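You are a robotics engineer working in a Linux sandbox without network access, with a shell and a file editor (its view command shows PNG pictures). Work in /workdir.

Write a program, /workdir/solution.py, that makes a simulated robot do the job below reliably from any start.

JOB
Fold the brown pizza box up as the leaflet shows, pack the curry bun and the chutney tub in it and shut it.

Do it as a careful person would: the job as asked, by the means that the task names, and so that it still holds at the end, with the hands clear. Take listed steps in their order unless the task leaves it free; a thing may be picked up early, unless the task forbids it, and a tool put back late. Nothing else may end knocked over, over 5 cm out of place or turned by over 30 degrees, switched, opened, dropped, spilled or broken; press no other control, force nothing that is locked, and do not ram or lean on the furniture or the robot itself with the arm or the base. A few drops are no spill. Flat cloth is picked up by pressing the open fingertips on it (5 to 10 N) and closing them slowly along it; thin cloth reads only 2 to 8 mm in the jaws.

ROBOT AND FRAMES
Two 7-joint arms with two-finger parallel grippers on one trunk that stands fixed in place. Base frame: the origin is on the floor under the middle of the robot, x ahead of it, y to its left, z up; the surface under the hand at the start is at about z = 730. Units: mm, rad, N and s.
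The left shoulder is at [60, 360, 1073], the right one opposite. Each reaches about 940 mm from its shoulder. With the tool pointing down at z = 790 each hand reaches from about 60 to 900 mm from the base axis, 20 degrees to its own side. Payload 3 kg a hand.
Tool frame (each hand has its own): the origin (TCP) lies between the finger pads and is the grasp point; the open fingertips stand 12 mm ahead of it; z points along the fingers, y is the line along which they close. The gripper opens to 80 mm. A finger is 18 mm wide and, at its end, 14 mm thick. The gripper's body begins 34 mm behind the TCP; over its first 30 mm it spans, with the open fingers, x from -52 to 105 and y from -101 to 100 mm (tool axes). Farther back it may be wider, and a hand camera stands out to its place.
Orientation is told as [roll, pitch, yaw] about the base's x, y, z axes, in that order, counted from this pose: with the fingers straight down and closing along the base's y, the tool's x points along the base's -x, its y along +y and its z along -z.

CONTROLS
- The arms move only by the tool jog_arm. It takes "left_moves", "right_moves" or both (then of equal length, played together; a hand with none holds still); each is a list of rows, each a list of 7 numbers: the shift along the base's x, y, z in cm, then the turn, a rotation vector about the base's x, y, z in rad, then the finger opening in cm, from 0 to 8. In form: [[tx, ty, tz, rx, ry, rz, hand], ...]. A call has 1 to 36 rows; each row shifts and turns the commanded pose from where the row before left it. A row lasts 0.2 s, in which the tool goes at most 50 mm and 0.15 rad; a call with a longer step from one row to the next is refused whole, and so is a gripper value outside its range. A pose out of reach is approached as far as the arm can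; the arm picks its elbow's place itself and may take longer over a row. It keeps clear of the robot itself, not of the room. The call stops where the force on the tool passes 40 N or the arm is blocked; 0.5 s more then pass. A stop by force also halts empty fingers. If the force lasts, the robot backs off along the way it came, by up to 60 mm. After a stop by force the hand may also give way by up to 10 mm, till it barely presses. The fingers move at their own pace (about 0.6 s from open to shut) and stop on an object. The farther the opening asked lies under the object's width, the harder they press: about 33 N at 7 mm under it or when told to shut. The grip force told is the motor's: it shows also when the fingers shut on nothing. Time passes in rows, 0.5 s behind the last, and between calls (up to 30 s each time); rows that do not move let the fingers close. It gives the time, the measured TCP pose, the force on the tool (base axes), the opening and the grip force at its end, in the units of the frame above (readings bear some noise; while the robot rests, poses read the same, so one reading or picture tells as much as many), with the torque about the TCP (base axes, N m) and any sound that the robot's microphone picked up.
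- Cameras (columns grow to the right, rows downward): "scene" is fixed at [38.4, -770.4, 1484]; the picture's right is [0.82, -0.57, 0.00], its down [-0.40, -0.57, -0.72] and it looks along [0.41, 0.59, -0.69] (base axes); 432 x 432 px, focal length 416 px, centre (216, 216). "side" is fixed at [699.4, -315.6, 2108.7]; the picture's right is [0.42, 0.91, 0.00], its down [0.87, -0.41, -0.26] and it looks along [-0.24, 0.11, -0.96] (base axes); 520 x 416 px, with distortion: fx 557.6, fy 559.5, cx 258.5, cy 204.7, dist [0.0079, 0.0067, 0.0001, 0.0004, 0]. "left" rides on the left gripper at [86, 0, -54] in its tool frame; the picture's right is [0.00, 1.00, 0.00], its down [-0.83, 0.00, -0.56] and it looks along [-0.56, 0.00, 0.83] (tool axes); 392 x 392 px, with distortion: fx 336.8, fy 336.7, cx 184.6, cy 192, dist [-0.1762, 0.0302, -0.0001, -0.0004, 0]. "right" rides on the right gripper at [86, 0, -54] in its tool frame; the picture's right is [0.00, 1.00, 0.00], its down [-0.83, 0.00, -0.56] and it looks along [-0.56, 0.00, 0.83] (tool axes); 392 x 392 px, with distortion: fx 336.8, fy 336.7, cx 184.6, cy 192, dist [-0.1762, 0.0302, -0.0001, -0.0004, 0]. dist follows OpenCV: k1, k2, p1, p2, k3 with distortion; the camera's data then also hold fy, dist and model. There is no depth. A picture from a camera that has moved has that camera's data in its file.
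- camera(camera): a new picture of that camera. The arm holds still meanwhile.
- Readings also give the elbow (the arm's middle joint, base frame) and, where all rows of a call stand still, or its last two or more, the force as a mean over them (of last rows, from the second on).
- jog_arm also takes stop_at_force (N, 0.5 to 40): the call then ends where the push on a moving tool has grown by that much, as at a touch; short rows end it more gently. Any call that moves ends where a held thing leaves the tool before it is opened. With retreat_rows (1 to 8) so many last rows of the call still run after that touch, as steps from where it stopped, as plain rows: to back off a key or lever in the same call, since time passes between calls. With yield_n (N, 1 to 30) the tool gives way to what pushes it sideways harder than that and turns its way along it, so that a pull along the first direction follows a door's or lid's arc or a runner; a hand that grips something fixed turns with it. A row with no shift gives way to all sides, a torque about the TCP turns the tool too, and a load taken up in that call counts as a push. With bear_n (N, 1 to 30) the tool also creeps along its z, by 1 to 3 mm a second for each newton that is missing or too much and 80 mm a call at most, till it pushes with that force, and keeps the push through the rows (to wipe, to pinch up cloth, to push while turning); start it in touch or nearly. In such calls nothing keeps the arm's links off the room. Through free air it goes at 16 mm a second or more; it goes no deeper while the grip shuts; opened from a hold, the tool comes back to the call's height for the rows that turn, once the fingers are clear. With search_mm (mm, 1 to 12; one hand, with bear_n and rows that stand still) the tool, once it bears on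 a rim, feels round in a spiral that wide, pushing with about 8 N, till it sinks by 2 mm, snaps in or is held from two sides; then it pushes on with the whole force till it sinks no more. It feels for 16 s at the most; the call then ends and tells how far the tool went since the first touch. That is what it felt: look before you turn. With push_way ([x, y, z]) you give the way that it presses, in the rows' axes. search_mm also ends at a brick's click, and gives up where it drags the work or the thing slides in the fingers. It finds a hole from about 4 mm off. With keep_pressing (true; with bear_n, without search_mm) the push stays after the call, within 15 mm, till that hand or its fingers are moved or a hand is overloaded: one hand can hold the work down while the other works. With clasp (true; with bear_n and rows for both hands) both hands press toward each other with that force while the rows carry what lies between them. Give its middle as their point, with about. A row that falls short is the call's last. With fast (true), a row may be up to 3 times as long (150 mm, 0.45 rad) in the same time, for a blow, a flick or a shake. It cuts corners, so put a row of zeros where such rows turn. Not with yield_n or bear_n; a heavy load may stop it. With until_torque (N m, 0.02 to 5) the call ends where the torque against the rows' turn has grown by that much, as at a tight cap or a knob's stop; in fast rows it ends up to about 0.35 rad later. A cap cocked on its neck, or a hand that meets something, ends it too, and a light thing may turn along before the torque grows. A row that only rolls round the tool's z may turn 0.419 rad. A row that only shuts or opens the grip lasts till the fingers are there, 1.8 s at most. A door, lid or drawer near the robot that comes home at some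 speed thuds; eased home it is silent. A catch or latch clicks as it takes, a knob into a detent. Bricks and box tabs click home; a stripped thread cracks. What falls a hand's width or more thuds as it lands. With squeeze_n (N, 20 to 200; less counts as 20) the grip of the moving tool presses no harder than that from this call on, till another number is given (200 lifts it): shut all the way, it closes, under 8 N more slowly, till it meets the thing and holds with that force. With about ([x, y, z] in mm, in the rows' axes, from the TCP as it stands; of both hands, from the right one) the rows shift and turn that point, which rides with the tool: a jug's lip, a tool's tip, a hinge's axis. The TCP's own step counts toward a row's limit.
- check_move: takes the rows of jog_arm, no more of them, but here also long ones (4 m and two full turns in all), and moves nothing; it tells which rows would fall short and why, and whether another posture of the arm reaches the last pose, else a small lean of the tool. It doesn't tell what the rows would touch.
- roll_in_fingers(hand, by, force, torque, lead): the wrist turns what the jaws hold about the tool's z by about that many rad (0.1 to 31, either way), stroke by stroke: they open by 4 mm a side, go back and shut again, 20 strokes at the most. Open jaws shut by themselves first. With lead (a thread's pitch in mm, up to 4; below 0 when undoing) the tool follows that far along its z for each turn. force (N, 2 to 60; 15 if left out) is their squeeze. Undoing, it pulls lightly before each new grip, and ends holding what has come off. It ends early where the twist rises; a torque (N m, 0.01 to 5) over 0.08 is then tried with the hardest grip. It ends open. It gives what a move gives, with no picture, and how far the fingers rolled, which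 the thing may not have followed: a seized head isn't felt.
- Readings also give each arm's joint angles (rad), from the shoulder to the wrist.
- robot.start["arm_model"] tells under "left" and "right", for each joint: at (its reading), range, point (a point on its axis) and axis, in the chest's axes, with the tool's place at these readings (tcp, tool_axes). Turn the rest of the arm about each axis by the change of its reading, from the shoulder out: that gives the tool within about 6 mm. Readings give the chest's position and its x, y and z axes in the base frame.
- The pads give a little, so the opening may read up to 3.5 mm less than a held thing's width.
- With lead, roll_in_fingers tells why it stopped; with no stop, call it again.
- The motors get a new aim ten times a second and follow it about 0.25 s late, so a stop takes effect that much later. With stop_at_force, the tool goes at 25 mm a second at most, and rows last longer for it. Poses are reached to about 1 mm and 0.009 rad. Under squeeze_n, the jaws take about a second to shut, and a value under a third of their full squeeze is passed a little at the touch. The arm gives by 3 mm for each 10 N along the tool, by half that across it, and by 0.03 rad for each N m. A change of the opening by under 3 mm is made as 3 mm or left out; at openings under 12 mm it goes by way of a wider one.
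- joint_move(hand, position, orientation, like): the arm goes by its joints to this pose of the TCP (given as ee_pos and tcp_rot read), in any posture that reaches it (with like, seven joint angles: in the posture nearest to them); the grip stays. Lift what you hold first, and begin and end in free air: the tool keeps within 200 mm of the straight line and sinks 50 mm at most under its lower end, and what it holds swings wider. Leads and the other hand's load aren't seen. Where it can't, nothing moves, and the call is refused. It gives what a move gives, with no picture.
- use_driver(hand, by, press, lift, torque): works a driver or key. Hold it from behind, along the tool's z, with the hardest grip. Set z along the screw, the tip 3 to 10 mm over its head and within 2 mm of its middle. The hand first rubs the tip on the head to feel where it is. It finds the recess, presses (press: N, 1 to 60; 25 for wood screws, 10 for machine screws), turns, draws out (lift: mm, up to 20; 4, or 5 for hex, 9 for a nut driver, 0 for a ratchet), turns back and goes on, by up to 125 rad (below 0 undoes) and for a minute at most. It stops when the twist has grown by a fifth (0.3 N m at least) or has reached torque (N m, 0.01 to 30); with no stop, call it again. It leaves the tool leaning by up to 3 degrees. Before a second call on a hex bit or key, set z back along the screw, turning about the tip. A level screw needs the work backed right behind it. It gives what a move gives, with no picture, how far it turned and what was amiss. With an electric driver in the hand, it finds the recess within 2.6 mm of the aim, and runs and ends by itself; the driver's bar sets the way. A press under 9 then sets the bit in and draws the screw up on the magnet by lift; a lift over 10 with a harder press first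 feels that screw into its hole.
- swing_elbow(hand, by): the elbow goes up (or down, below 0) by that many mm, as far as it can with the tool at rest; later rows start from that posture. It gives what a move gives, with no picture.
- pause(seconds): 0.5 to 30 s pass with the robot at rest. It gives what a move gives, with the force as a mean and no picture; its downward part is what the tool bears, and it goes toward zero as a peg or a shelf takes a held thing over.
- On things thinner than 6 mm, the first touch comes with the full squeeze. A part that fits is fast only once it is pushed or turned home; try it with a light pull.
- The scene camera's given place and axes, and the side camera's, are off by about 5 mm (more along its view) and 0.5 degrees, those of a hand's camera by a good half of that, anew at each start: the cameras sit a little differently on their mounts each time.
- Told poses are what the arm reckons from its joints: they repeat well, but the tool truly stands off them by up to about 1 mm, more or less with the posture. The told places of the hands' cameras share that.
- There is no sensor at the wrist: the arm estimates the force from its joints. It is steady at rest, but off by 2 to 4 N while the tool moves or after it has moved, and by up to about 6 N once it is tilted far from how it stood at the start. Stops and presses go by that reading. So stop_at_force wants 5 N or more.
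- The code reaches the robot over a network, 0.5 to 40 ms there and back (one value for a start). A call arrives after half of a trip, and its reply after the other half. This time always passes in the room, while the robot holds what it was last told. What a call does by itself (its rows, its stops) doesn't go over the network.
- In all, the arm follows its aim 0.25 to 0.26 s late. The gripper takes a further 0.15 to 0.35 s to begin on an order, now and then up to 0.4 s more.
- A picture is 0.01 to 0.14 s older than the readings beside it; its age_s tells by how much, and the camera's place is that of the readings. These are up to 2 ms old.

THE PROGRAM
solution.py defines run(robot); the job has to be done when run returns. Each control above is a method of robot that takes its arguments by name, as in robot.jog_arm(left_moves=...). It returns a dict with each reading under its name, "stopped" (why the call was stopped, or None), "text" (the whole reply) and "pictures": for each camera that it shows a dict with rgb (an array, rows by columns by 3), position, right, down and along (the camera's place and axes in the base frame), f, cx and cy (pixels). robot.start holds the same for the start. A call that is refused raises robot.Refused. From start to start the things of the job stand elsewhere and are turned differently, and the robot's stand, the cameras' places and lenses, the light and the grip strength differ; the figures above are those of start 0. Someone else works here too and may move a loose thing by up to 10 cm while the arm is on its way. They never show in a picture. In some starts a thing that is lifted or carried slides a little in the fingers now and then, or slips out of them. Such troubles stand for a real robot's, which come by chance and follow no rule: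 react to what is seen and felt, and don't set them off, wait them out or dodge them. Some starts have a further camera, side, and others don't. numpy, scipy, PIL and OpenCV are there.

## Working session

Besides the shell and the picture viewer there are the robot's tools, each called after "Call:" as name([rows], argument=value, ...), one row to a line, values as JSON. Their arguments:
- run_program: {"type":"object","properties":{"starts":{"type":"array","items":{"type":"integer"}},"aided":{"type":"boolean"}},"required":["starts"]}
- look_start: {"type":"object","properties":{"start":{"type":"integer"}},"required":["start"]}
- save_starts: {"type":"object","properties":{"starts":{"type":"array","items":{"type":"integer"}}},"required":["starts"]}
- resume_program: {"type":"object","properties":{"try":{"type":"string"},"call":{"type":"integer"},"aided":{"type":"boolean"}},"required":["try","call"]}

Start 0 reads:
time: 0.0
left_ee_pos: [625.0, 209.3, 967.1]
left_tcp_rot: [0.0, -0.002, 0.002]
left_contact_force: [0.0, 0.0, 0.0]
left_wrist_torque: [0.0, 0.0, 0.0]
left_opening: 80.1
left_grip_force: 0.0
left_joint angles: [0.182, 0.229, 0.082, 2.054, -0.026, 0.859, 0.281]
left_elbow: [207.9, 326.0, 1361.9]
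right_ee_pos: [503.7, -314.4, 1022.7]
right_tcp_rot: [-0.002, 0.0, 0.004]
right_contact_force: [0.0, 0.0, 0.0]
right_wrist_torque: [0.0, 0.0, 0.0]
right_opening: 80.1
right_grip_force: 0.1
right_joint angles: [0.019, -0.244, 0.082, 2.473, 0.023, 0.913, 0.08]
right_elbow: [63.0, -353.0, 1400.1]
chest position: [0.1, 0.2, 1073.2]
chest axes: [[1.0, 0.0004, 0.0], [-0.0004, 1.0, 0.0], [0.0, 0.0, 1.0]]
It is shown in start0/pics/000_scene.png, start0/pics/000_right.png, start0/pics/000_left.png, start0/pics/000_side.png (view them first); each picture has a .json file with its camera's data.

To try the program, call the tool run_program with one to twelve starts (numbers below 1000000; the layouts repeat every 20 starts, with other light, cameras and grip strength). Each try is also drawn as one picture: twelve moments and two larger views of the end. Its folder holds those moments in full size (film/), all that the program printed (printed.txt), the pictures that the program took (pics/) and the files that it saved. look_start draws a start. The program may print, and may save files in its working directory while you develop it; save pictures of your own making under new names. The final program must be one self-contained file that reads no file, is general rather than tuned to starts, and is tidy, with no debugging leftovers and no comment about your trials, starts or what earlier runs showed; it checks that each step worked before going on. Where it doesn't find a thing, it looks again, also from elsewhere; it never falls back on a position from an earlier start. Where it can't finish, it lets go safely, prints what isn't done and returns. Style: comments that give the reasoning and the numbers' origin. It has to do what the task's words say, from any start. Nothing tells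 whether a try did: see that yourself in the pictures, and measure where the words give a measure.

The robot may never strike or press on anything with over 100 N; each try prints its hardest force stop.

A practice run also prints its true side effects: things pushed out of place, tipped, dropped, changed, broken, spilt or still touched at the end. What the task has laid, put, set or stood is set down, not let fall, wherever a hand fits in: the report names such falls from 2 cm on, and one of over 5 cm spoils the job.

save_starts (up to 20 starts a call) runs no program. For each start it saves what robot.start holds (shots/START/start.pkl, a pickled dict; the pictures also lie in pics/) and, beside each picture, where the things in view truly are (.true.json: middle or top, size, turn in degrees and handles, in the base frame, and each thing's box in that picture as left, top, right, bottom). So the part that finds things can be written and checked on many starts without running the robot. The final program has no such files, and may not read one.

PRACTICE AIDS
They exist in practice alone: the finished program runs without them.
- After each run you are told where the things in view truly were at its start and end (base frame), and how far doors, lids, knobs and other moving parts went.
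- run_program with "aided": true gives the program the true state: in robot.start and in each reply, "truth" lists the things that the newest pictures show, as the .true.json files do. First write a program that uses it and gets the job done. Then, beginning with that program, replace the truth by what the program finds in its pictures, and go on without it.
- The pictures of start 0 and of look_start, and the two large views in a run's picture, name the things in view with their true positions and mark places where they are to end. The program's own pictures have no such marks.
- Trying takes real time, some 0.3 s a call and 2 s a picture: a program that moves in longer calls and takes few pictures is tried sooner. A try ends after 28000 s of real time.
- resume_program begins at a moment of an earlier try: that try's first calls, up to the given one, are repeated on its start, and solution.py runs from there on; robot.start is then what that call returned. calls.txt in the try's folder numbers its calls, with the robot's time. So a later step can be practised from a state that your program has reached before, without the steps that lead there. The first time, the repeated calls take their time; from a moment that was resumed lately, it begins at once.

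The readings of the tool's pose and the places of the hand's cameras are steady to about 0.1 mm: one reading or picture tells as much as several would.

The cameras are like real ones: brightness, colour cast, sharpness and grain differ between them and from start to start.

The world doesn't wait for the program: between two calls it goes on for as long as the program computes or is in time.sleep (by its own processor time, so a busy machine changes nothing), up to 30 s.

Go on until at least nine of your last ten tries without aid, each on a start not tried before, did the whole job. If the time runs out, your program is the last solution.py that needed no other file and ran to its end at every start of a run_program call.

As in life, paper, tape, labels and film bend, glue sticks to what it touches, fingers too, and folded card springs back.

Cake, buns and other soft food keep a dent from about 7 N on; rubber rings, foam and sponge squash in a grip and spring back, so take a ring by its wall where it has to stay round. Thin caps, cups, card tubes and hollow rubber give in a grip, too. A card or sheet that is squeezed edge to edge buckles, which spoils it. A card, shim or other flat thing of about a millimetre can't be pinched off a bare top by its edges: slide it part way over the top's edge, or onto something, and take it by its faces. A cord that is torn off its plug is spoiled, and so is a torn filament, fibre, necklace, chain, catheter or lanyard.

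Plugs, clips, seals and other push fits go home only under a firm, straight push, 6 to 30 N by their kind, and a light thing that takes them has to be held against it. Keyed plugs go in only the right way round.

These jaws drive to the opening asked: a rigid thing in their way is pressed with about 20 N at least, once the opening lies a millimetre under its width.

```bash
cd /workdir; ls -laR . | head -60; nproc; free -g; python3 --version
```

```text
.:
total 16
drwxr-xr-x  4 agent agent 4096 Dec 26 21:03 .
drwxr-xr-x 22 root  root  4096 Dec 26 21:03 ..
drwxr-xr-x  2 agent agent 4096 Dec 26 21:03 pics
drwxr-xr-x  3 agent agent 4096 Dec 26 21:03 start0

./pics:
total 8
drwxr-xr-x 2 agent agent 4096 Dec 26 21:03 .
drwxr-xr-x 4 agent agent 4096 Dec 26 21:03 ..

./start0:
total 12
drwxr-xr-x 3 agent agent 4096 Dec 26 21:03 .
drwxr-xr-x 4 agent agent 4096 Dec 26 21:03 ..
drwxr-xr-x 2 agent agent 4096 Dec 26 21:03 pics

./start0/pics:
total 1056
drwxr-xr-x 2 agent agent   4096 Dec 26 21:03 .
drwxr-xr-x 3 agent agent   4096 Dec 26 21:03 ..
-rw-r--r-- 1 agent agent    272 Jan  1  1970 000_left.json
-rw-r--r-- 1 agent agent 183141 Jan  1  1970 000_left.png
-rw-r--r-- 1 agent agent    274 Jan  1  1970 000_right.json
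-rw-r--r-- 1 agent agent 201393 Jan  1  1970 000_right.png
-rw-r--r-- 1 agent agent    196 Jan  1  1970 000_scene.json
-rw-r--r-- 1 agent agent 320495 Jan  1  1970 000_scene.png
-rw-r--r-- 1 agent agent    273 Jan  1  1970 000_side.json
-rw-r--r-- 1 agent agent 343226 Jan  1  1970 000_side.png
2
               total        used        free      shared  buff/cache   available
Mem:               3           0           3           0           0           3
Swap:              0           0           0
Python 3.13.15
```

View /workdir/start0/pics/000_scene.png

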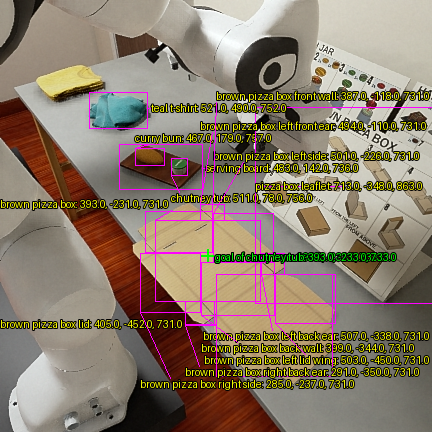

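View /workdir/start0/pics/000_side.png

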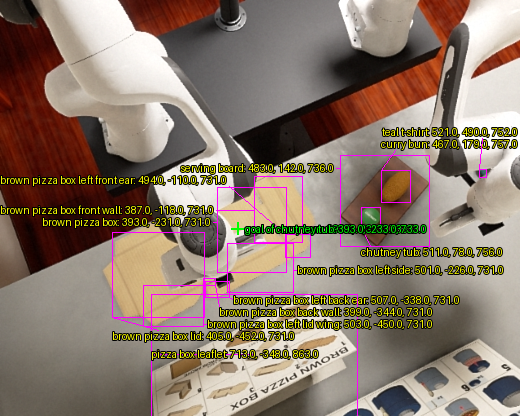

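View /workdir/start0/pics/000_left.png

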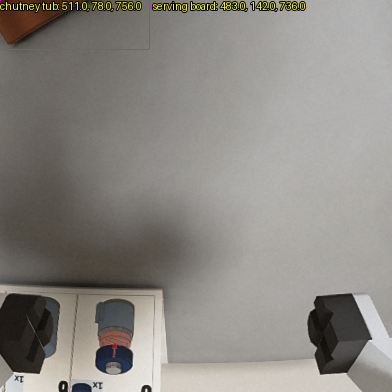

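View /workdir/start0/pics/000_right.png

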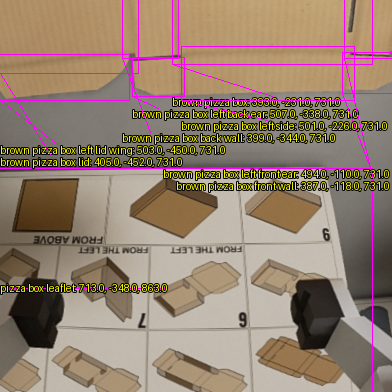

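Call:
save_starts(starts=[0,1,2,3,4,5,6,7,8,9,10,11,12,13,14,15,16,17,18,19])

```text
shots/0: start.pkl, pics/000_scene.true.json, pics/000_right.true.json, pics/000_left.true.json, pics/000_side.true.json
shots/1: start.pkl, pics/000_scene.true.json, pics/000_right.true.json, pics/000_left.true.json, pics/000_side.true.json
shots/2: start.pkl, pics/000_scene.true.json, pics/000_right.true.json, pics/000_left.true.json, pics/000_side.true.json
shots/3: start.pkl, pics/000_scene.true.json, pics/000_right.true.json, pics/000_left.true.json, pics/000_side.true.json
shots/4: start.pkl, pics/000_scene.true.json, pics/000_right.true.json, pics/000_left.true.json, pics/000_side.true.json
shots/5: start.pkl, pics/000_scene.true.json, pics/000_right.true.json, pics/000_left.true.json, pics/000_side.true.json
shots/6: start.pkl, pics/000_scene.true.json, pics/000_right.true.json, pics/000_left.true.json, pics/000_side.true.json
shots/7: start.pkl, pics/000_scene.true.json, pics/000_right.true.json, pics/000_left.true.json, pics/000_side.true.json
shots/8: start.pkl, pics/000_scene.true.json, pics/000_right.true.json, pics/000_left.true.json, pics/000_side.true.json
shots/9: start.pkl, pics/000_scene.true.json, pics/000_right.true.json, pics/000_left.true.json, pics/000_side.true.json
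shots/10: start.pkl, pics/000_scene.true.json, pics/000_right.true.json, pics/000_left.true.json, pics/000_side.true.json
shots/11: start.pkl, pics/000_scene.true.json, pics/000_right.true.json, pics/000_left.true.json, pics/000_side.true.json
shots/12: start.pkl, pics/000_scene.true.json, pics/000_right.true.json, pics/000_left.true.json, pics/000_side.true.json
shots/13: start.pkl, pics/000_scene.true.json, pics/000_right.true.json, pics/000_left.true.json, pics/000_side.true.json
shots/14: start.pkl, pics/000_scene.true.json, pics/000_right.true.json, pics/000_left.true.json, pics/000_side.true.json
shots/15: start.pkl, pics/000_scene.true.json, pics/000_right.true.json, pics/000_left.true.json, pics/000_side.true.json
shots/16: start.pkl, pics/000_scene.true.json, pics/000_right.true.json, pics/000_left.true.json, pics/000_side.true.json
shots/17: start.pkl, pics/000_scene.true.json, pics/000_right.true.json, pics/000_left.true.json, pics/000_side.true.json
shots/18: start.pkl, pics/000_scene.true.json, pics/000_right.true.json, pics/000_left.true.json, pics/000_side.true.json
shots/19: start.pkl, pics/000_scene.true.json, pics/000_right.true.json, pics/000_left.true.json, pics/000_side.true.json
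```

```bash
cd /workdir; cat start0/pics/*.json; ls -R shots | head -40
```

```text
{"position": [538.7, 210.7, 1020.3], "right": [-0.0016, 1.0, 0.0001], "down": [0.8262, 0.0013, 0.5632], "along": [0.5632, 0.001, -0.8263], "f": 336.8, "cx": 184.6, "cy": 192.0, "fy": 336.7, "dist": [-0.1762, 0.0302, -0.0001, -0.0004, 0], "model": "radial", "age_s": 0.046}{"position": [418.4, -314.8, 1076.0], "right": [-0.005, 1.0, -0.0019], "down": [0.8269, 0.0052, 0.5624], "along": [0.5624, 0.0013, -0.8269], "f": 336.8, "cx": 184.6, "cy": 192.0, "fy": 336.7, "dist": [-0.1762, 0.0302, -0.0001, -0.0004, 0], "model": "radial", "age_s": 0.049}{"position": [38.4, -770.4, 1484.0], "right": [0.8184, -0.5747, 0.0], "down": [-0.3987, -0.5677, -0.7203], "along": [0.4139, 0.5895, -0.6937], "f": 416.2, "cx": 216.0, "cy": 216.0, "age_s": 0.025}{"position": [699.4, -315.6, 2108.7], "right": [0.4214, 0.9069, 0.0], "down": [0.8747, -0.4064, -0.2639], "along": [-0.2393, 0.1112, -0.9646], "f": 557.6, "cx": 258.5, "cy": 204.7, "fy": 559.5, "dist": [0.0079, 0.0067, 0.0001, 0.0004, 0], "model": "radial", "age_s": 0.021}shots:
0
1
10
11
12
13
14
15
16
17
18
19
2
3
4
5
6
7
8
9

shots/0:
pics
start.pkl

shots/0/pics:
000_left.json
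000_left.png
000_left.true.json
000_right.json
000_right.png
000_right.true.json
000_scene.json
000_scene.png
000_scene.true.json
000_side.json
000_side.png
000_side.true.json
```

```bash
cd /workdir; cat shots/0/pics/000_scene.true.json | python3 -m json.tool --compact; python3 -c "
import pickle
s=pickle.load(open('shots/0/start.pkl','rb'))
for k,v in s.items():
    if k=='pictures':
        for c,p in v.items(): print(c,{a:(b if a!='rgb' else b.shape) for a,b in p.items()})
    else: print(k,':',v)
"
```

```text
{"time_s":0.0,"things":[{"name":"brown pizza box","centre":[393.0,-231.0,731.0],"size":[173.0,183.0,3.0],"yaw":-177.0,"tilt":0,"foot_top_z":[730.0,733.0],"box":[155,220,260,301]},{"name":"curry bun","centre":[467.0,179.0,757.0],"size":[52.0,101.0,30.0],"yaw":24.0,"tilt":0,"foot_top_z":[742.0,772.0],"box":[135,148,164,165]},{"name":"brown pizza box inside","top":[393.0,-233.0,733.0],"size":[146.0,146.0],"yaw":-177.0},{"name":"chutney tub","centre":[511.0,78.0,756.0],"size":[47.0,47.0,29.0],"yaw":24.0,"tilt":0,"foot_top_z":[742.0,771.0],"box":[171,158,187,175]},{"name":"serving board","centre":[483.0,142.0,736.0],"size":[120.0,220.0,12.0],"yaw":24.0,"tilt":0,"foot_top_z":[730.0,742.0],"box":[119,144,202,189]},{"name":"brown pizza box left back ear","centre":[507.0,-338.0,731.0],"handles":[[499.0,-357.0,731.0]],"moves":"turns","axis":[-1.0,-0.05,0.0],"pivot":[506.0,-314.0,731.0],"now":0.0,"shut_open":[90.0,0.0],"box":[261,253,284,274]},{"name":"pizza box leaflet","centre":[713.0,-348.0,863.0],"size":[420.0,193.0,265.0],"yaw":-89.0,"tilt":0,"foot_top_z":[730.0,995.0],"box":[255,107,432,303]},{"name":"brown pizza box left side","centre":[501.0,-226.0,731.0],"moves":"turns","axis":[0.05,-1.0,0.0],"pivot":[479.0,-227.0,731.0],"now":0.0,"shut_open":[90.0,0.0],"box":[213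,213,273,261]},{"name":"brown pizza box back wall","centre":[399.0,-344.0,731.0],"moves":"turns","axis":[-1.0,-0.05,0.0],"pivot":[398.0,-323.0,731.0],"now":-0.0,"shut_open":[90.0,0.0],"box":[201,262,274,315]},{"name":"brown pizza box left lid wing","centre":[503.0,-450.0,731.0],"handles":[[514.0,-459.0,731.0]],"moves":"turns","axis":[0.05,-1.0,0.0],"pivot":[487.0,-448.0,731.0],"now":0.0,"shut_open":[90.0,0.0],"box":[275,274,335,323]},{"name":"brown pizza box lid","centre":[405.0,-452.0,731.0],"moves":"turns","axis":[-1.0,-0.05,0.0],"pivot":[400.0,-366.0,731.0],"now":0.0,"shut_open":[90.0,0.0],"box":[216,274,332,376]},{"name":"brown pizza box left front ear","centre":[494.0,-110.0,731.0],"handles":[[485.0,-90.0,731.0]],"moves":"turns","axis":[1.0,0.05,0.0],"pivot":[497.0,-137.0,731.0],"now":-0.0,"shut_open":[90.0,0.0],"box":[200,204,224,220]},{"name":"brown pizza box right back ear","centre":[291.0,-350.0,731.0],"handles":[[296.0,-367.0,731.0]],"moves":"turns","axis":[-1.0,-0.05,0.0],"pivot":[289.0,-325.0,731.0],"now":0.0,"shut_open":[90.0,0.0],"box":[185,301,214,325]},{"name":"teal t-shirt","centre":[521.0,490.0,752.0],"corners":[[411.0,472.0,745.0],[525.0,395.0,746.0],[628.0,522.0,740.0],[466.0,607.0,735.0]],"top_z":795.0,"own_corners":[[471.0,467.0,733.0],[526.0,496.0,732.0],[554.0,428.0,731.0],[478.0,605.0,731.0]],"lies_open":0.22,"neck":[567.0,525.0,732.0],"box":[89,92,147,128]},{"name":"brown pizza box front wall","centre":[387.0,-118.0,731.0],"moves":"turns","axis":[1.0,0.05,0.0],"pivot":[388.0,-140.0,731.0],"now":-0.0,"shut_open":[90.0,0.0],"box":[145,211,212,252]},{"name":"brown pizza box right side","centre":[285.0,-237.0,731.0],"moves":"turns","axis":[-0.05,1.0,0.0],"pivot":[307.0,-236.0,731.0],"now":0.0,"shut_open":[90.0,0.0],"box":[140,253,200,312]}]}
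stopped : None
text : time: 0.0
left_ee_pos: [625.0, 209.3, 967.1]
left_tcp_rot: [0.0, -0.002, 0.002]
left_contact_force: [0.0, 0.0, 0.0]
left_wrist_torque: [0.0, 0.0, 0.0]
left_opening: 80.1
left_grip_force: 0.0
left_joint angles: [0.182, 0.229, 0.082, 2.054, -0.026, 0.859, 0.281]
left_elbow: [207.9, 326.0, 1361.9]
right_ee_pos: [503.7, -314.4, 1022.7]
right_tcp_rot: [-0.002, 0.0, 0.004]
right_contact_force: [0.0, 0.0, 0.0]
right_wrist_torque: [0.0, 0.0, 0.0]
right_opening: 80.1
right_grip_force: 0.1
right_joint angles: [0.019, -0.244, 0.082, 2.473, 0.023, 0.913, 0.08]
right_elbow: [63.0, -353.0, 1400.1]
chest position: [0.1, 0.2, 1073.2]
chest axes: [[1.0, 0.0004, 0.0], [-0.0004, 1.0, 0.0], [0.0, 0.0, 1.0]]
time : 0.0
left_ee_pos : [625.0, 209.3, 967.1]
left_tcp_rot : [0.0, -0.002, 0.002]
left_contact_force : [0.0, 0.0, 0.0]
left_wrist_torque : [0.0, 0.0, 0.0]
left_opening : 80.1
left_grip_force : 0.0
left_joint angles : [0.182, 0.229, 0.082, 2.054, -0.026, 0.859, 0.281]
left_elbow : [207.9, 326.0, 1361.9]
right_ee_pos : [503.7, -314.4, 1022.7]
right_tcp_rot : [-0.002, 0.0, 0.004]
right_contact_force : [0.0, 0.0, 0.0]
right_wrist_torque : [0.0, 0.0, 0.0]
right_opening : 80.1
right_grip_force : 0.1
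right_joint angles : [0.019, -0.244, 0.082, 2.473, 0.023, 0.913, 0.08]
right_elbow : [63.0, -353.0, 1400.1]
chest position : [0.1, 0.2, 1073.2]
chest axes : [[1.0, 0.0004, 0.0], [-0.0004, 1.0, 0.0], [0.0, 0.0, 1.0]]
scene {'position': array([  38.4, -770.4, 1484. ]), 'right': array([ 0.8184, -0.5747,  0.    ]), 'down': array([-0.3987, -0.5677, -0.7203]), 'along': array([ 0.4139,  0.5895, -0.6937]), 'f': 416.2, 'cx': 216.0, 'cy': 216.0, 'age_s': 0.025, 'rgb': (432, 432, 3)}
right {'position': array([ 418.4, -314.8, 1076. ]), 'right': array([-0.005 ,  1.    , -0.0019]), 'down': array([0.8269, 0.0052, 0.5624]), 'along': array([ 0.5624,  0.0013, -0.8269]), 'f': 336.8, 'cx': 184.6, 'cy': 192.0, 'fy': 336.7, 'dist': array([-1.762e-01,  3.020e-02, -1.000e-04, -4.000e-04,  0.000e+00]), 'model': 'radial', 'age_s': 0.049, 'rgb': (392, 392, 3)}
left {'position': array([ 538.7,  210.7, 1020.3]), 'right': array([-1.6e-03,  1.0e+00,  1.0e-04]), 'down': array([0.8262, 0.0013, 0.5632]), 'along': array([ 0.5632,  0.001 , -0.8263]), 'f': 336.8, 'cx': 184.6, 'cy': 192.0, 'fy': 336.7, 'dist': array([-1.762e-01,  3.020e-02, -1.000e-04, -4.000e-04,  0.000e+00]), 'model': 'radial', 'age_s': 0.046, 'rgb': (392, 392, 3)}
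side {'position': array([ 699.4, -315.6, 2108.7]), 'right': array([0.4214, 0.9069, 0.    ]), 'down': array([ 0.8747, -0.4064, -0.2639]), 'along': array([-0.2393,  0.1112, -0.9646]), 'f': 557.6, 'cx': 258.5, 'cy': 204.7, 'fy': 559.5, 'dist': array([0.0079, 0.0067, 0.0001, 0.0004, 0.    ]), 'model': 'radial', 'age_s': 0.021, 'rgb': (416, 520, 3)}
arm_model : {'left': {'at': [0.18169, 0.22899, 0.08273, 2.0539, -0.02635, 0.85818, 0.28013], 'range': [[-2.86234, 2.86234], [-1.72788, 1.72788], [-2.86234, 2.86234], [0.10472, 3.03687], [-2.86234, 2.86234], [-0.57596, 3.12414], [-3.64774, 2.07694]], 'point': [[60.0, 360.0, 0.0], [60.0, 360.0, 0.0], [130.5, 347.0, 307.8], [208.1, 325.9, 289.1], [540.1, 233.1, 100.9], [540.1, 233.1, 100.9], [624.9, 208.9, -6.0]], 'axis': [[0.0, 0.0, -1.0], [0.1807, 0.9835, 0.0], [-0.2233, 0.041, -0.9739], [0.2592, 0.9656, -0.0187], [-0.7284, 0.2082, 0.6528], [0.2758, 0.9612, 0.0012], [-0.0017, -0.0007, 1.0]], 'slides': [False, False, False, False, False, False, False], 'tcp': [625.0, 209.0, -106.0], 'tool_axes': [[-1.0, -0.0007, -0.0017], [-0.0007, 1.0, 0.0007], [0.0017, 0.0007, -1.0]]}, 'right': {'at': [0.01972, -0.24522, 0.08168, 2.47383, 0.02304, 0.91211, 0.08081], 'range': [[-2.86234, 2.86234], [-1.72788, 1.72788], [-2.86234, 2.86234], [0.10472, 3.03687], [-2.86234, 2.86234], [-0.57596, 3.12414], [-3.64774, 2.07694]], 'point': [[60.0, -360.0, 0.0], [60.0, -360.0, 0.0], [-16.7, -361.5, 306.5], [62.9, -353.2, 326.5], [415.7, -321.6, 156.8], [415.7, -321.6, 156.8], [503.4, -314.3, 49.8]], 'axis': [[0.0, 0.0, 1.0], [-0.0196, 0.9998, 0.0], [-0.2427, -0.0048, 0.9701], [-0.0987, 0.9949, -0.0198], [0.7881, 0.066, -0.6119], [-0.0846, 0.9964, -0.0015], [0.0003, -0.0015, -1.0]], 'slides': [False, False, False, False, False, False, False], 'tcp': [503.4, -314.5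, -50.2], 'tool_axes': [[-1.0, -0.0039, -0.0003], [-0.0039, 1.0, -0.0015], [0.0003, -0.0015, -1.0]]}}
```

```bash
cd /workdir; mkdir -p tmp; python3 -c "
from PIL import Image
for part in range(2):
    W=Image.new('RGB',(432*4,432*3))
    for i in range(10):
        im=Image.open(f'shots/{i+part*10}/pics/000_scene.png')
        W.paste(im,((i%4)*432,(i//4)*432))
    W.save(f'tmp/scenes{part}.png')
Image.open('shots/0/pics/000_scene.png').resize((1296,1296),Image.LANCZOS).save('tmp/s0.png')
"
```

```text
(no output)
```

View /workdir/tmp/s0.png

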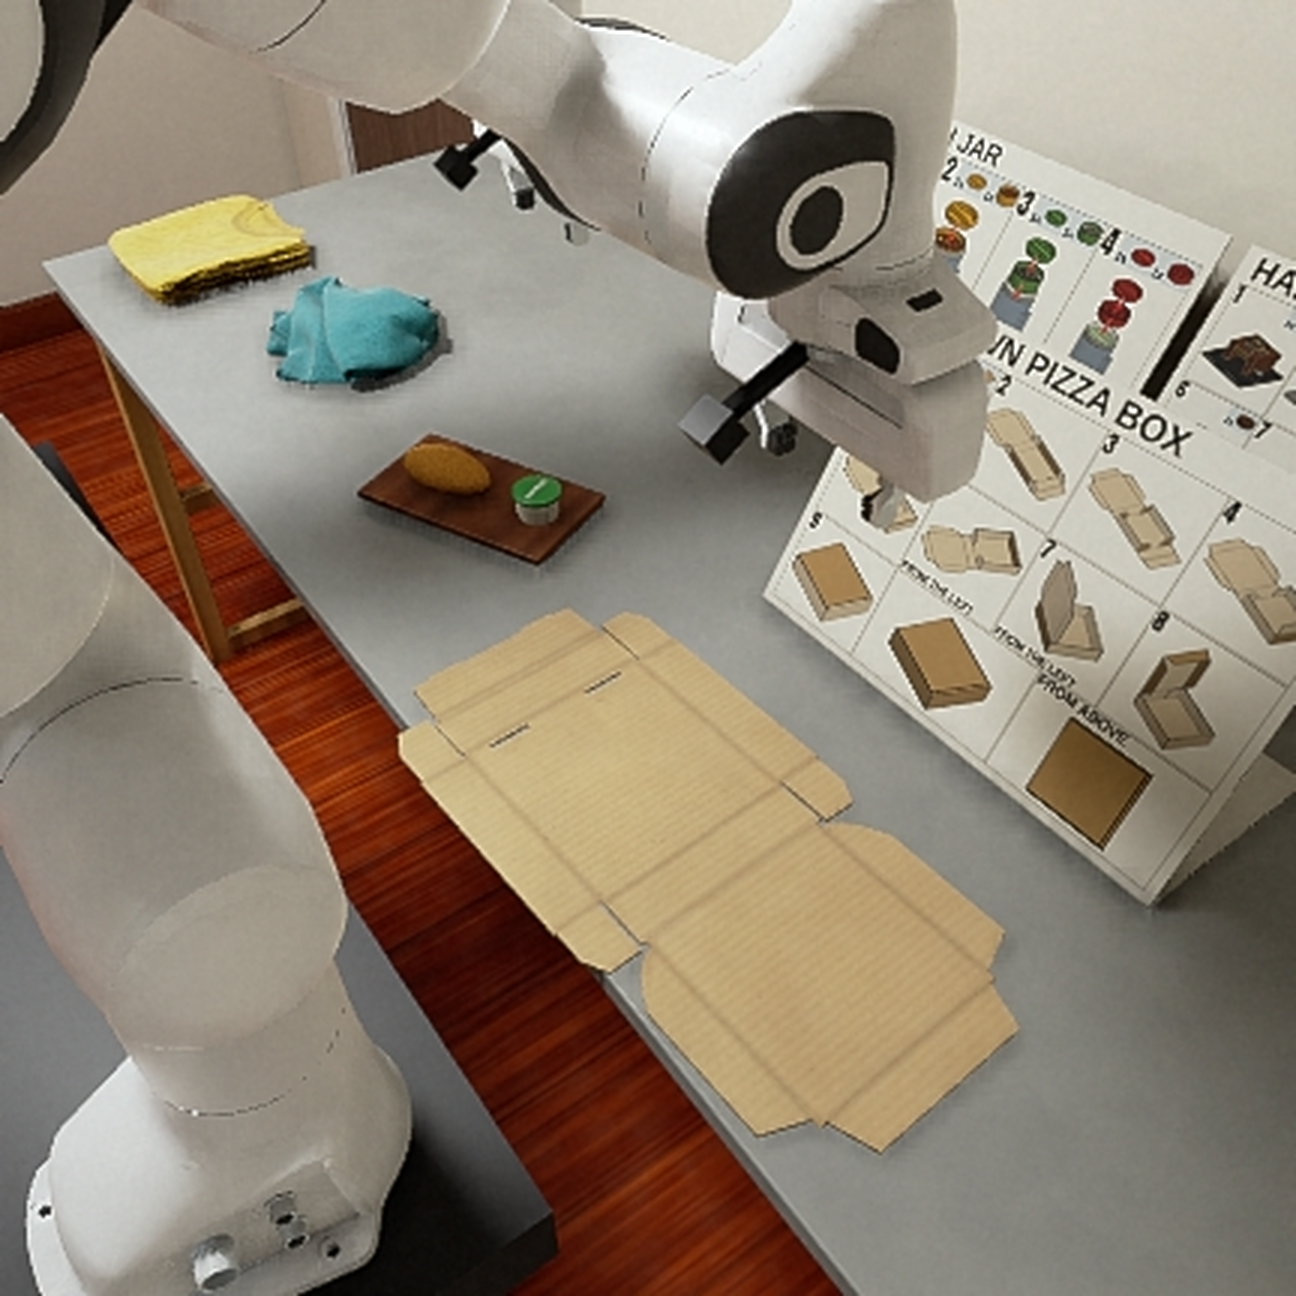

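View /workdir/tmp/scenes0.png

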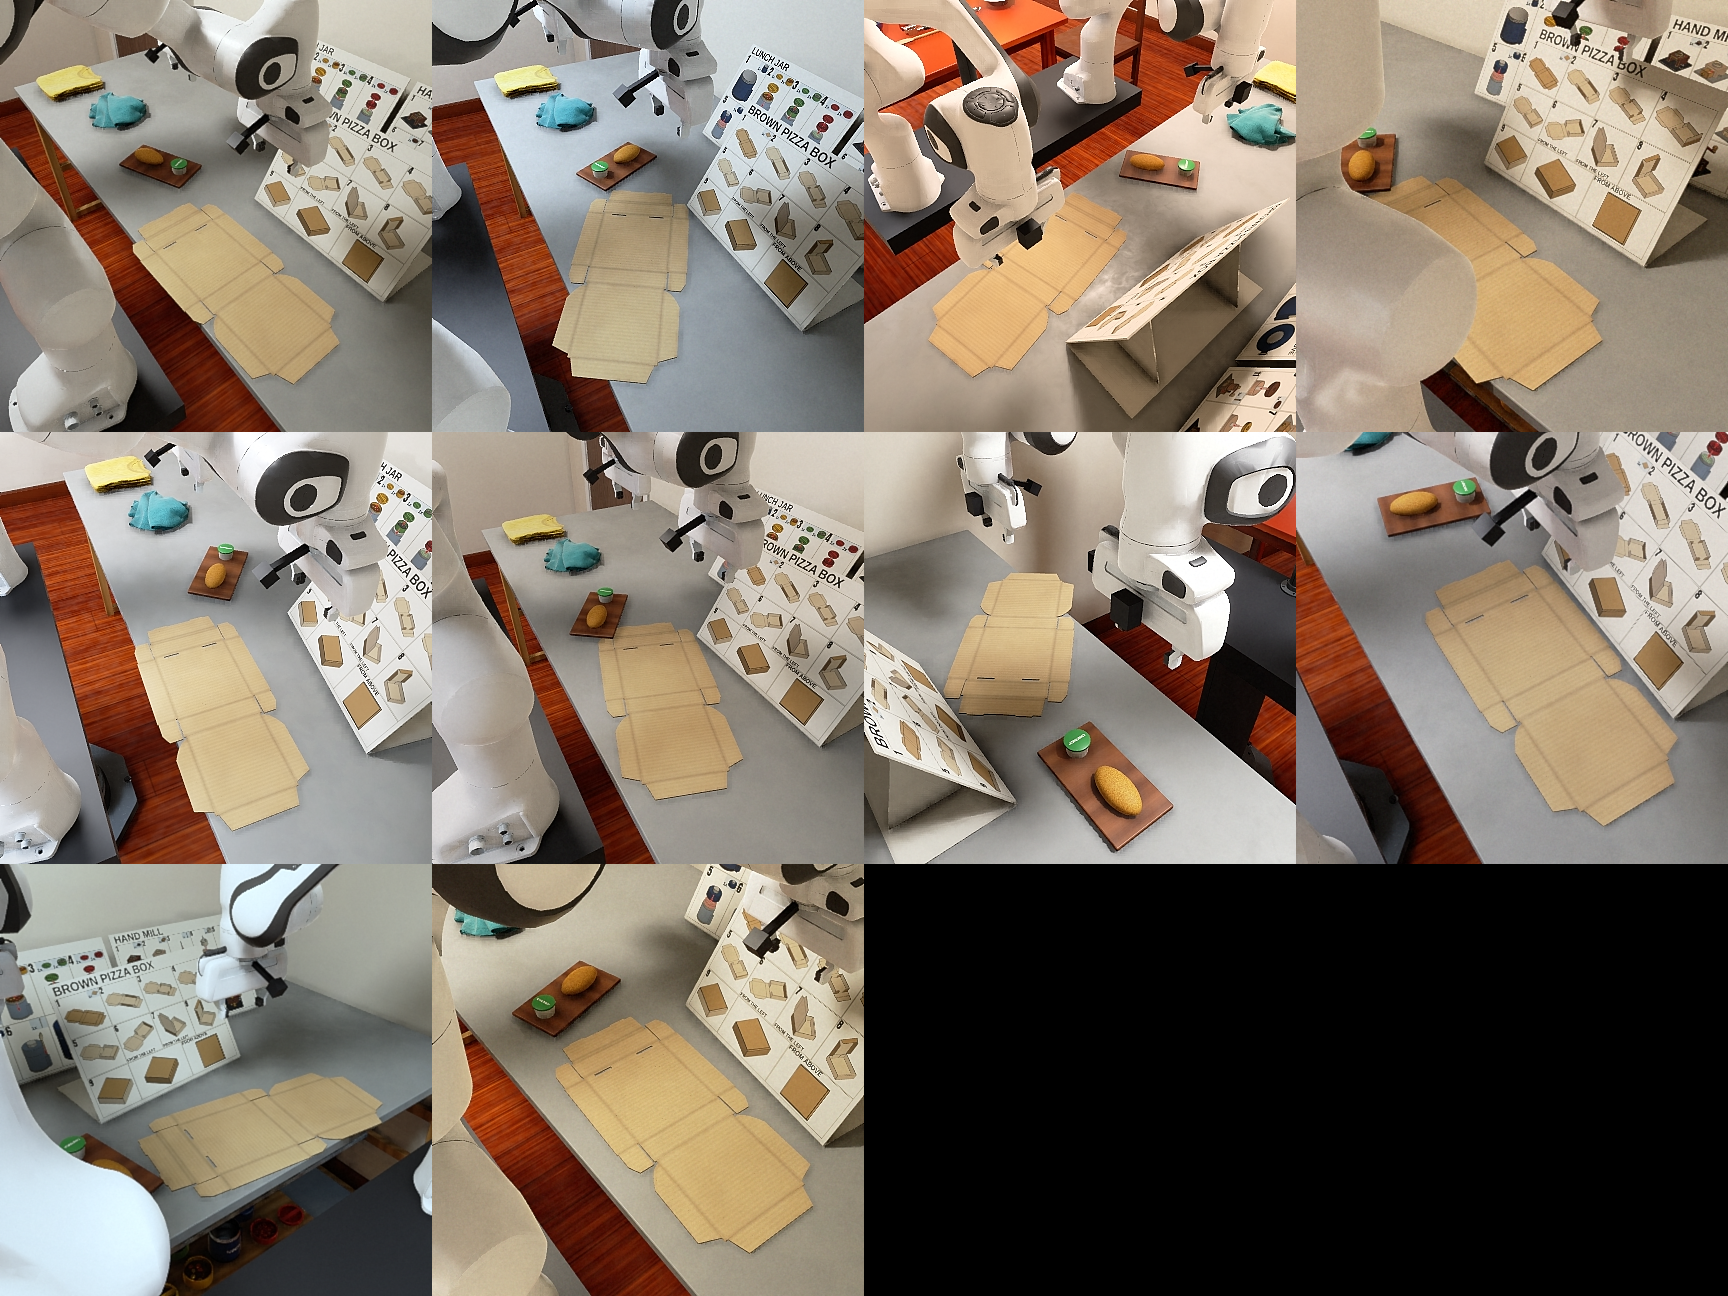

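View /workdir/tmp/scenes1.png

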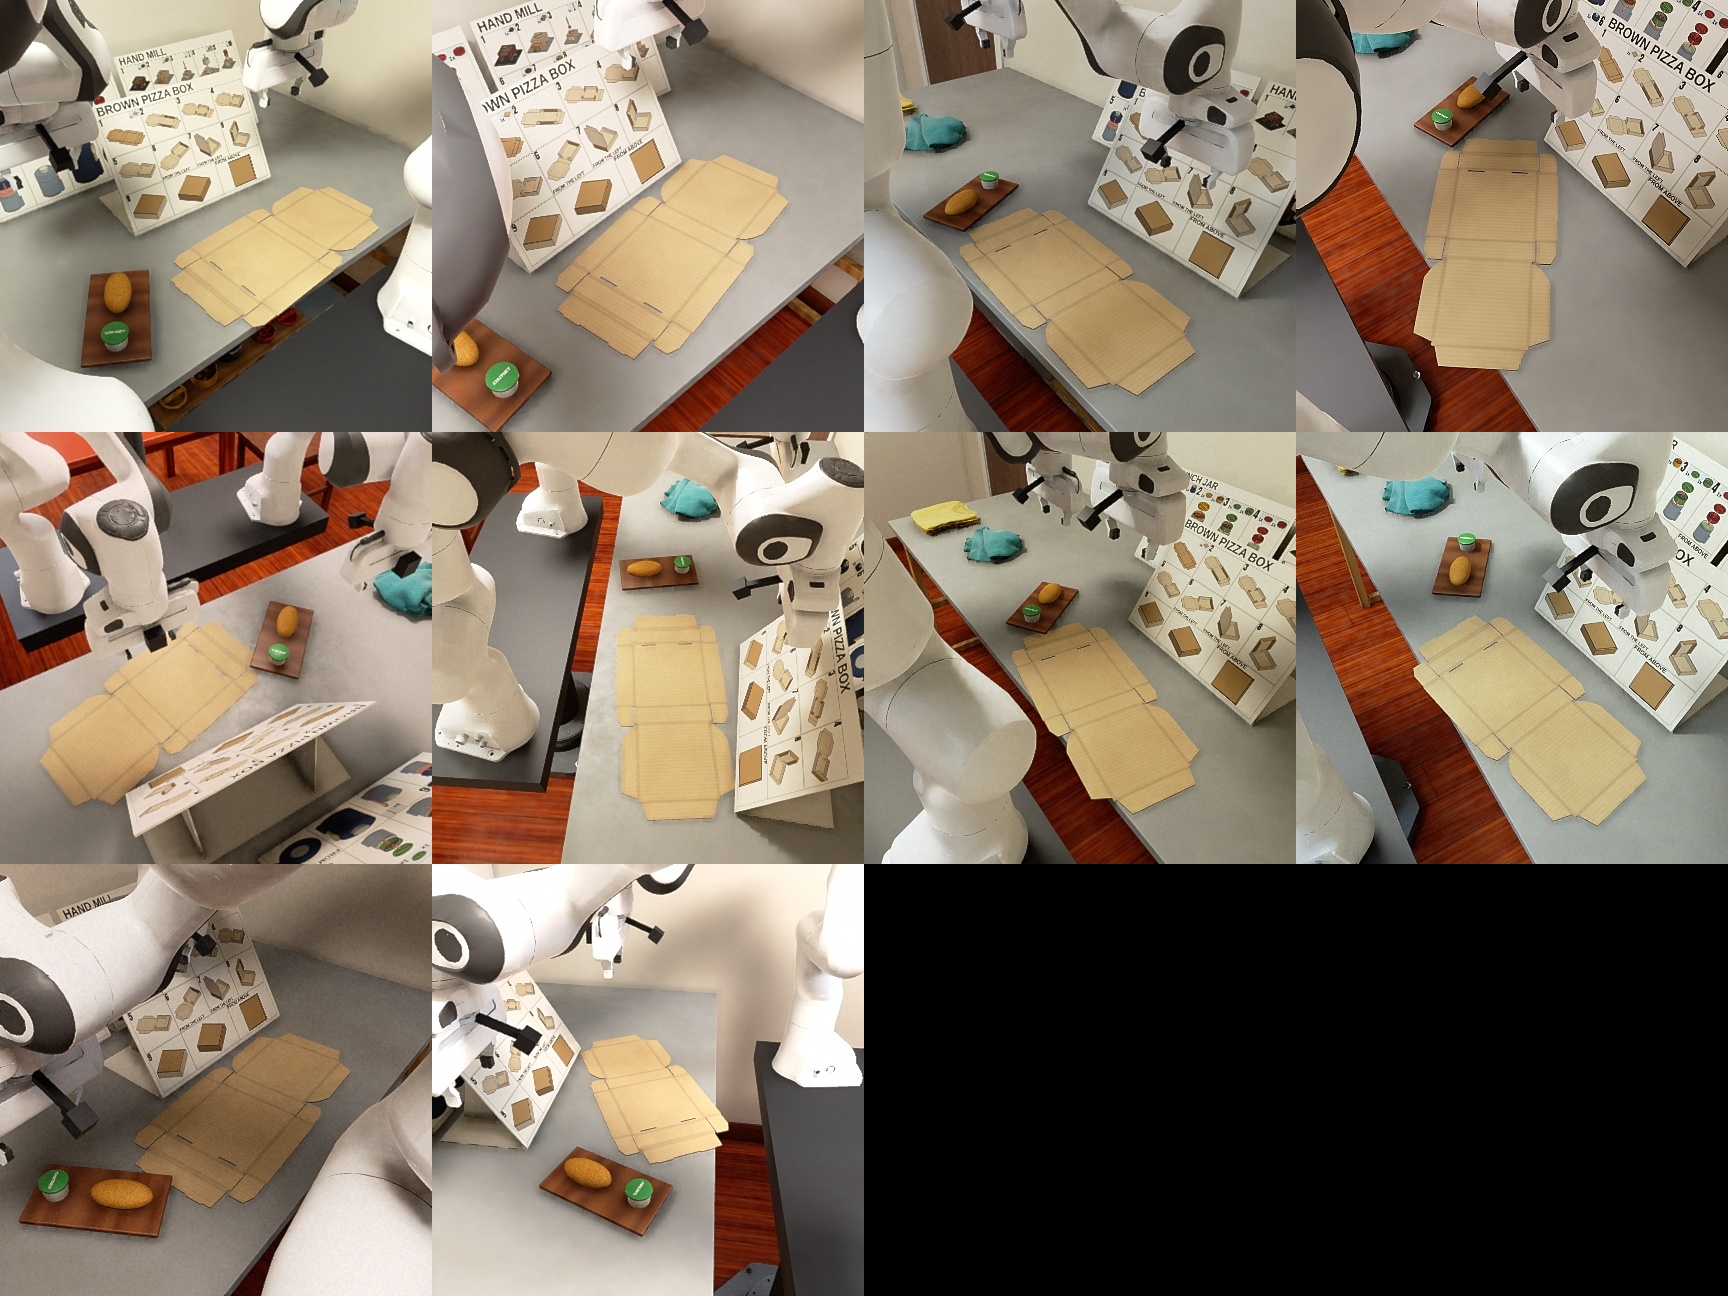

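```bash
cd /workdir; cat > tmp/tab.py <<'E'
import json,glob,pickle,numpy as np
names=set()
for i in range(20):
    T={}
    for f in glob.glob(f'shots/{i}/pics/*.true.json'):
        for t in json.load(open(f))['things']:
            T[t['name']]=t
    names|=set(T)
    s=pickle.load(open(f'shots/{i}/start.pkl','rb'))
    def g(n):
        t=T.get(n)
        if not t: return None
        return [int(v) for v in t['centre']],t.get('yaw'),[int(v) for v in t.get('size',[])]
    print(i,'box',g('brown pizza box'),'leaf',g('pizza box leaflet'))
    print('    bun',g('curry bun'),'tub',g('chutney tub'),'board',g('serving board'))
    print('    ',list(s['pictures']),s['left_ee_pos'],s['right_ee_pos'],s['chest position'], np.round(s['pictures']['scene']['position']))
print(names)
E
python3 tmp/tab.py
```

```text
0 box ([393, -231, 731], -177.0, [173, 183, 3]) leaf ([713, -348, 863], -89.0, [420, 193, 265])
    bun ([467, 179, 757], 24.0, [52, 101, 30]) tub ([511, 78, 756], 24.0, [47, 47, 29]) board ([483, 142, 736], 24.0, [120, 220, 12])
     ['scene', 'right', 'left', 'side'] [625.0, 209.3, 967.1] [503.7, -314.4, 1022.7] [0.1, 0.2, 1073.2] [  38. -770. 1484.]
1 box ([466, -11, 731], 147.0, [173, 183, 3]) leaf ([742, -170, 863], -90.0, [420, 193, 265])
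    bun ([594, 300, 757], -68.0, [52, 101, 30]) tub ([492, 258, 756], -68.0, [47, 47, 29]) board ([557, 285, 736], -68.0, [120, 220, 12])
     ['scene', 'right', 'left', 'side'] [451.9, 383.3, 1071.4] [537.8, -37.2, 1047.9] [0.2, -0.1, 1073.0] [ 185. -627. 1431.]
2 box ([469, -206, 731], -170.0, [173, 183, 3]) leaf ([776, -152, 863], -94.0, [420, 193, 265])
    bun ([438, 183, 757], 120.0, [52, 101, 30]) tub ([532, 239, 756], 120.0, [47, 47, 29]) board ([472, 203, 736], 120.0, [120, 220, 12])
     ['scene', 'right', 'left', 'side'] [585.8, 226.8, 981.1] [559.6, -358.7, 969.5] [0.1, 0.1, 1072.9] [ 953. -590. 1532.]
3 box ([376, -83, 731], 171.0, [173, 183, 3]) leaf ([676, -199, 863], -96.0, [420, 193, 265])
    bun ([407, 176, 757], 140.0, [52, 101, 30]) tub ([478, 260, 757], 140.0, [47, 47, 29]) board ([433, 206, 736], 140.0, [120, 220, 12])
     ['scene', 'right', 'left', 'side'] [433.6, 281.6, 1049.5] [623.1, -222.1, 1045.1] [-0.1, 0.1, 1073.0] [ -59. -658. 1342.]
4 box ([441, -192, 731], 177.0, [173, 183, 3]) leaf ([787, -308, 863], -98.0, [420, 193, 265])
    bun ([603, 105, 757], 141.0, [52, 101, 30]) tub ([672, 191, 756], 141.0, [47, 47, 29]) board ([628, 136, 736], 141.0, [120, 220, 12])
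     ['scene', 'right', 'left', 'side'] [575.3, 189.7, 999.9] [571.1, -356.5, 1063.4] [-0.0, -0.0, 1073.0] [ 221. -770. 1511.]
5 box ([444, -151, 732], 162.0, [173, 183, 3]) leaf ([707, -298, 863], -89.0, [420, 193, 265])
    bun ([394, 92, 757], 144.0, [52, 101, 30]) tub ([459, 181, 757], 144.0, [47, 47, 29]) board ([418, 125, 736], 144.0, [120, 220, 12])
     ['scene', 'right', 'left', 'side'] [526.1, 155.1, 1038.5] [508.0, -248.3, 1037.1] [0.0, -0.0, 1072.9] [  86. -790. 1382.]
6 box ([565, -227, 731], 141.0, [173, 183, 3]) leaf None
    bun ([608, 188, 757], 1.0, [52, 101, 30]) tub ([610, 78, 756], 1.0, [47, 47, 29]) board ([609, 148, 736], 1.0, [120, 220, 12])
     ['scene', 'right', 'left', 'side'] [552.9, 159.7, 1024.9] [517.4, -337.9, 977.1] [0.1, 0.2, 1072.8] [ 893.  483. 1404.]
7 box ([524, -155, 731], 179.0, [173, 183, 3]) leaf ([757, -209, 863], -92.0, [420, 193, 265])
    bun ([511, 248, 757], 77.0, [52, 101, 30]) tub ([618, 224, 756], 77.0, [47, 47, 29]) board ([550, 239, 736], 77.0, [120, 220, 12])
     ['scene', 'right', 'left', 'side'] [575.6, 265.1, 1057.1] [529.6, -218.9, 1025.9] [0.1, 0.0, 1073.1] [ 205. -662. 1561.]
8 box ([419, -156, 731], 172.0, [173, 183, 3]) leaf ([738, -152, 863], -84.0, [420, 193, 265])
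    bun ([442, 110, 757], 104.0, [52, 101, 30]) tub ([549, 136, 756], 104.0, [47, 47, 29]) board ([481, 120, 736], 104.0, [120, 220, 12])
     ['scene', 'right', 'left', 'side'] [614.7, 244.4, 1020.4] [495.7, -228.2, 969.6] [0.1, 0.1, 1073.2] [-183.  354. 1356.]
9 box ([463, -157, 731], 177.0, [173, 183, 3]) leaf ([732, -244, 863], -98.0, [420, 193, 265])
    bun ([523, 164, 757], -74.0, [52, 101, 30]) tub ([418, 134, 756], -74.0, [47, 47, 29]) board ([485, 153, 736], -74.0, [120, 220, 12])
     ['scene', 'right', 'left', 'side'] [587.4, 240.8, 990.9] [622.5, -297.3, 1027.0] [0.0, -0.1, 1073.1] [  61. -673. 1494.]
10 box ([353, -227, 731], -177.0, [173, 183, 3]) leaf ([675, -271, 863], -92.0, [420, 193, 265])
    bun ([443, 68, 757], -122.0, [52, 101, 30]) tub ([349, 126, 756], -122.0, [47, 47, 29]) board ([409, 89, 736], -122.0, [120, 220, 12])
     ['scene', 'right', 'left', 'side'] [522.6, 123.6, 1010.4] [485.9, -390.3, 1020.6] [-0.1, -0.1, 1073.0] [-153.  315. 1416.]
11 box ([431, -168, 731], -168.0, [173, 183, 3]) leaf ([684, -182, 863], -84.0, [420, 193, 265])
    bun ([510, 194, 757], -77.0, [52, 101, 30]) tub ([403, 170, 756], -77.0, [47, 47, 29]) board ([471, 185, 736], -77.0, [120, 220, 12])
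     ['scene', 'right', 'left', 'side'] [552.5, 213.0, 999.6] [559.8, -263.4, 1069.0] [-0.0, 0.2, 1072.9] [ -74.  315. 1539.]
12 box ([425, -134, 731], 177.0, [173, 183, 3]) leaf ([728, -242, 863], -90.0, [420, 193, 265])
    bun ([390, 137, 757], 112.0, [52, 101, 30]) tub ([492, 179, 756], 112.0, [47, 47, 29]) board ([427, 152, 736], 112.0, [120, 220, 12])
     ['scene', 'right', 'left', 'side'] [554.7, 192.7, 1067.4] [586.2, -329.7, 970.8] [0.1, -0.2, 1073.2] [  -5. -741. 1356.]
13 box ([510, -41, 731], 143.0, [173, 183, 3]) leaf ([807, -156, 863], -87.0, [420, 193, 265])
    bun ([637, 252, 757], -70.0, [52, 101, 30]) tub ([533, 215, 756], -70.0, [47, 47, 29]) board ([599, 238, 736], -70.0, [120, 220, 12])
     ['scene', 'right', 'left', 'side'] [504.8, 343.3, 1022.2] [568.3, -100.5, 1020.9] [0.2, -0.0, 1073.1] [ 211. -570. 1510.]
14 box ([469, -190, 732], -165.0, [173, 183, 3]) leaf ([748, -197, 863], -91.0, [420, 193, 265])
    bun ([456, 122, 757], 44.0, [52, 101, 30]) tub ([532, 42, 757], 44.0, [47, 47, 29]) board None
     ['scene', 'right', 'left', 'side'] [607.8, 188.4, 1018.6] [501.2, -251.3, 969.1] [-0.0, -0.0, 1073.0] [ 962. -374. 1604.]
15 box ([417, -200, 731], -174.0, [173, 183, 3]) leaf ([673, -322, 863], -95.0, [420, 193, 265])
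    bun ([332, 136, 757], 101.0, [52, 101, 30]) tub ([440, 156, 756], 101.0, [47, 47, 29]) board ([372, 144, 736], 101.0, [120, 220, 12])
     ['scene', 'right', 'left', 'side'] [650.4, 188.2, 1023.5] [617.5, -259.1, 1027.7] [0.0, 0.1, 1073.0] [ 411. -775. 1616.]
16 box ([411, -132, 732], 170.0, [173, 183, 3]) leaf ([719, -248, 863], -93.0, [420, 193, 265])
    bun ([513, 169, 757], -58.0, [52, 101, 30]) tub ([420, 110, 757], -58.0, [47, 47, 29]) board ([479, 147, 736], -58.0, [120, 220, 12])
     ['scene', 'right', 'left', 'side'] [542.5, 169.3, 981.1] [478.9, -186.5, 1071.1] [0.1, 0.3, 1073.0] [  20. -690. 1411.]
17 box ([453, -222, 731], -169.0, [173, 183, 3]) leaf ([752, -274, 863], -82.0, [420, 193, 265])
    bun ([526, 108, 757], 145.0, [52, 101, 30]) tub ([590, 198, 756], 145.0, [47, 47, 29]) board ([549, 141, 736], 145.0, [120, 220, 12])
     ['scene', 'right', 'left', 'side'] [571.3, 114.5, 998.2] [573.8, -347.8, 1041.1] [0.0, -0.2, 1072.9] [ 169. -751. 1556.]
18 box ([423, 32, 732], -178.0, [173, 183, 3]) leaf ([665, -155, 863], -92.0, [420, 193, 265])
    bun ([452, 289, 757], 120.0, [52, 101, 30]) tub ([547, 345, 757], 120.0, [47, 47, 29]) board ([487, 310, 736], 120.0, [120, 220, 12])
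     ['scene', 'right', 'left', 'side'] [446.5, 396.6, 979.9] [635.3, -44.2, 966.8] [-0.0, -0.0, 1073.0] [  11.  621. 1400.]
19 box ([424, -155, 731], -152.0, [173, 183, 3]) leaf ([762, -167, 863], -89.0, [420, 193, 265])
    bun ([518, 104, 757], -110.0, [52, 101, 30]) tub ([414, 142, 756], -110.0, [47, 47, 29]) board ([480, 118, 736], -110.0, [120, 220, 12])
     ['scene', 'right', 'left', 'side'] [644.8, 181.0, 1006.6] [531.0, -237.3, 1035.9] [-0.1, 0.1, 1073.0] [ 331.  626. 1330.]
{'brown pizza box left front ear', 'pizza box leaflet', 'brown pizza box right lid wing', 'brown pizza box lid flap', 'brown pizza box left side', 'curry bun', 'brown pizza box right back ear', 'brown pizza box back wall', 'brown pizza box left lid wing', 'brown pizza box right side', 'brown pizza box inner wall', 'brown pizza box lid', 'brown pizza box wall top', 'teal t-shirt', 'brown pizza box', 'brown pizza box right front ear', 'hand mill leaflet', 'chutney tub', 'brown pizza box inside', 'brown pizza box left back ear', 'lunch jar leaflet', 'serving board', 'brown pizza box front wall'}
```

```bash
cd /workdir; mkdir -p dev; cat > dev/lib0.py <<'E'
import numpy as np, cv2, math, pickle
from scipy.spatial.transform import Rotation as Rot
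R0 = np.diag([-1.0, 1.0, -1.0])
def rotv(v): return Rot.from_rotvec(np.asarray(v, float)).as_matrix()
def unit(v):
    v = np.asarray(v, float); return v / np.linalg.norm(v)
def tool_R(rpy): return Rot.from_euler('xyz', rpy).as_matrix() @ R0
class Rig:
    def __init__(s, robot):
        s.r = robot; s.last = robot.start
        s.grip = {h: robot.start[h + '_opening'] for h in ('left', 'right')}
    def pose(s, h):
        return np.array(s.last[h + '_ee_pos'], float), tool_R(s.last[h + '_tcp_rot'])
    def go(s, h, p=None, R=None, grip=None, step=40, turn=0.13, **kw):
        p0, Ra = s.pose(h)
        p = p0 if p is None else np.asarray(p, float)
        R = Ra if R is None else R
        if grip is not None: s.grip[h] = grip
        rv = Rot.from_matrix(R @ Ra.T).as_rotvec()
        n = int(max(1, math.ceil(np.linalg.norm(p - p0) / step), math.ceil(np.linalg.norm(rv) / turn)))
        row = list((p - p0) / n / 10) + list(rv / n) + [min(8, s.grip[h] / 10)]
        rows = [[float(v) for v in row]] * n
        while rows:
            s.last = s.r.jog_arm(**{h + '_moves': rows[:36]}, **kw); rows = rows[36:]
        return s.last
E
cat dev/lib0.py > solution.py; cat >> solution.py <<'E'
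def run(robot):
    g = Rig(robot)
    print(robot.start.get('truth'))
    def look(cam_pos, R, h='right'):
        p = np.array(cam_pos, float) - R @ np.array([86, 0, -54.])
        r = g.go(h, p, R)
        print(r['text'], list(r.keys()), list(r['pictures']))
        r = robot.camera(camera=h)
        print(r['text'], list(r.keys()), list(r['pictures']))
    R = rotv([0, -0.42, 0]) @ R0
    look([400, -348, 1040], R)
    for z, x in ((1020, 540), (930, 500)):
        for y in (-220, -348, -476):
            look([x, y, z], R)
    R = rotv([0, 0.5, 0]) @ R0
    look([393, -300, 1100], R)
    look([393, -190, 1000], R)
    look([393, -440, 1000], R)
E
```

```text
(no output)
```

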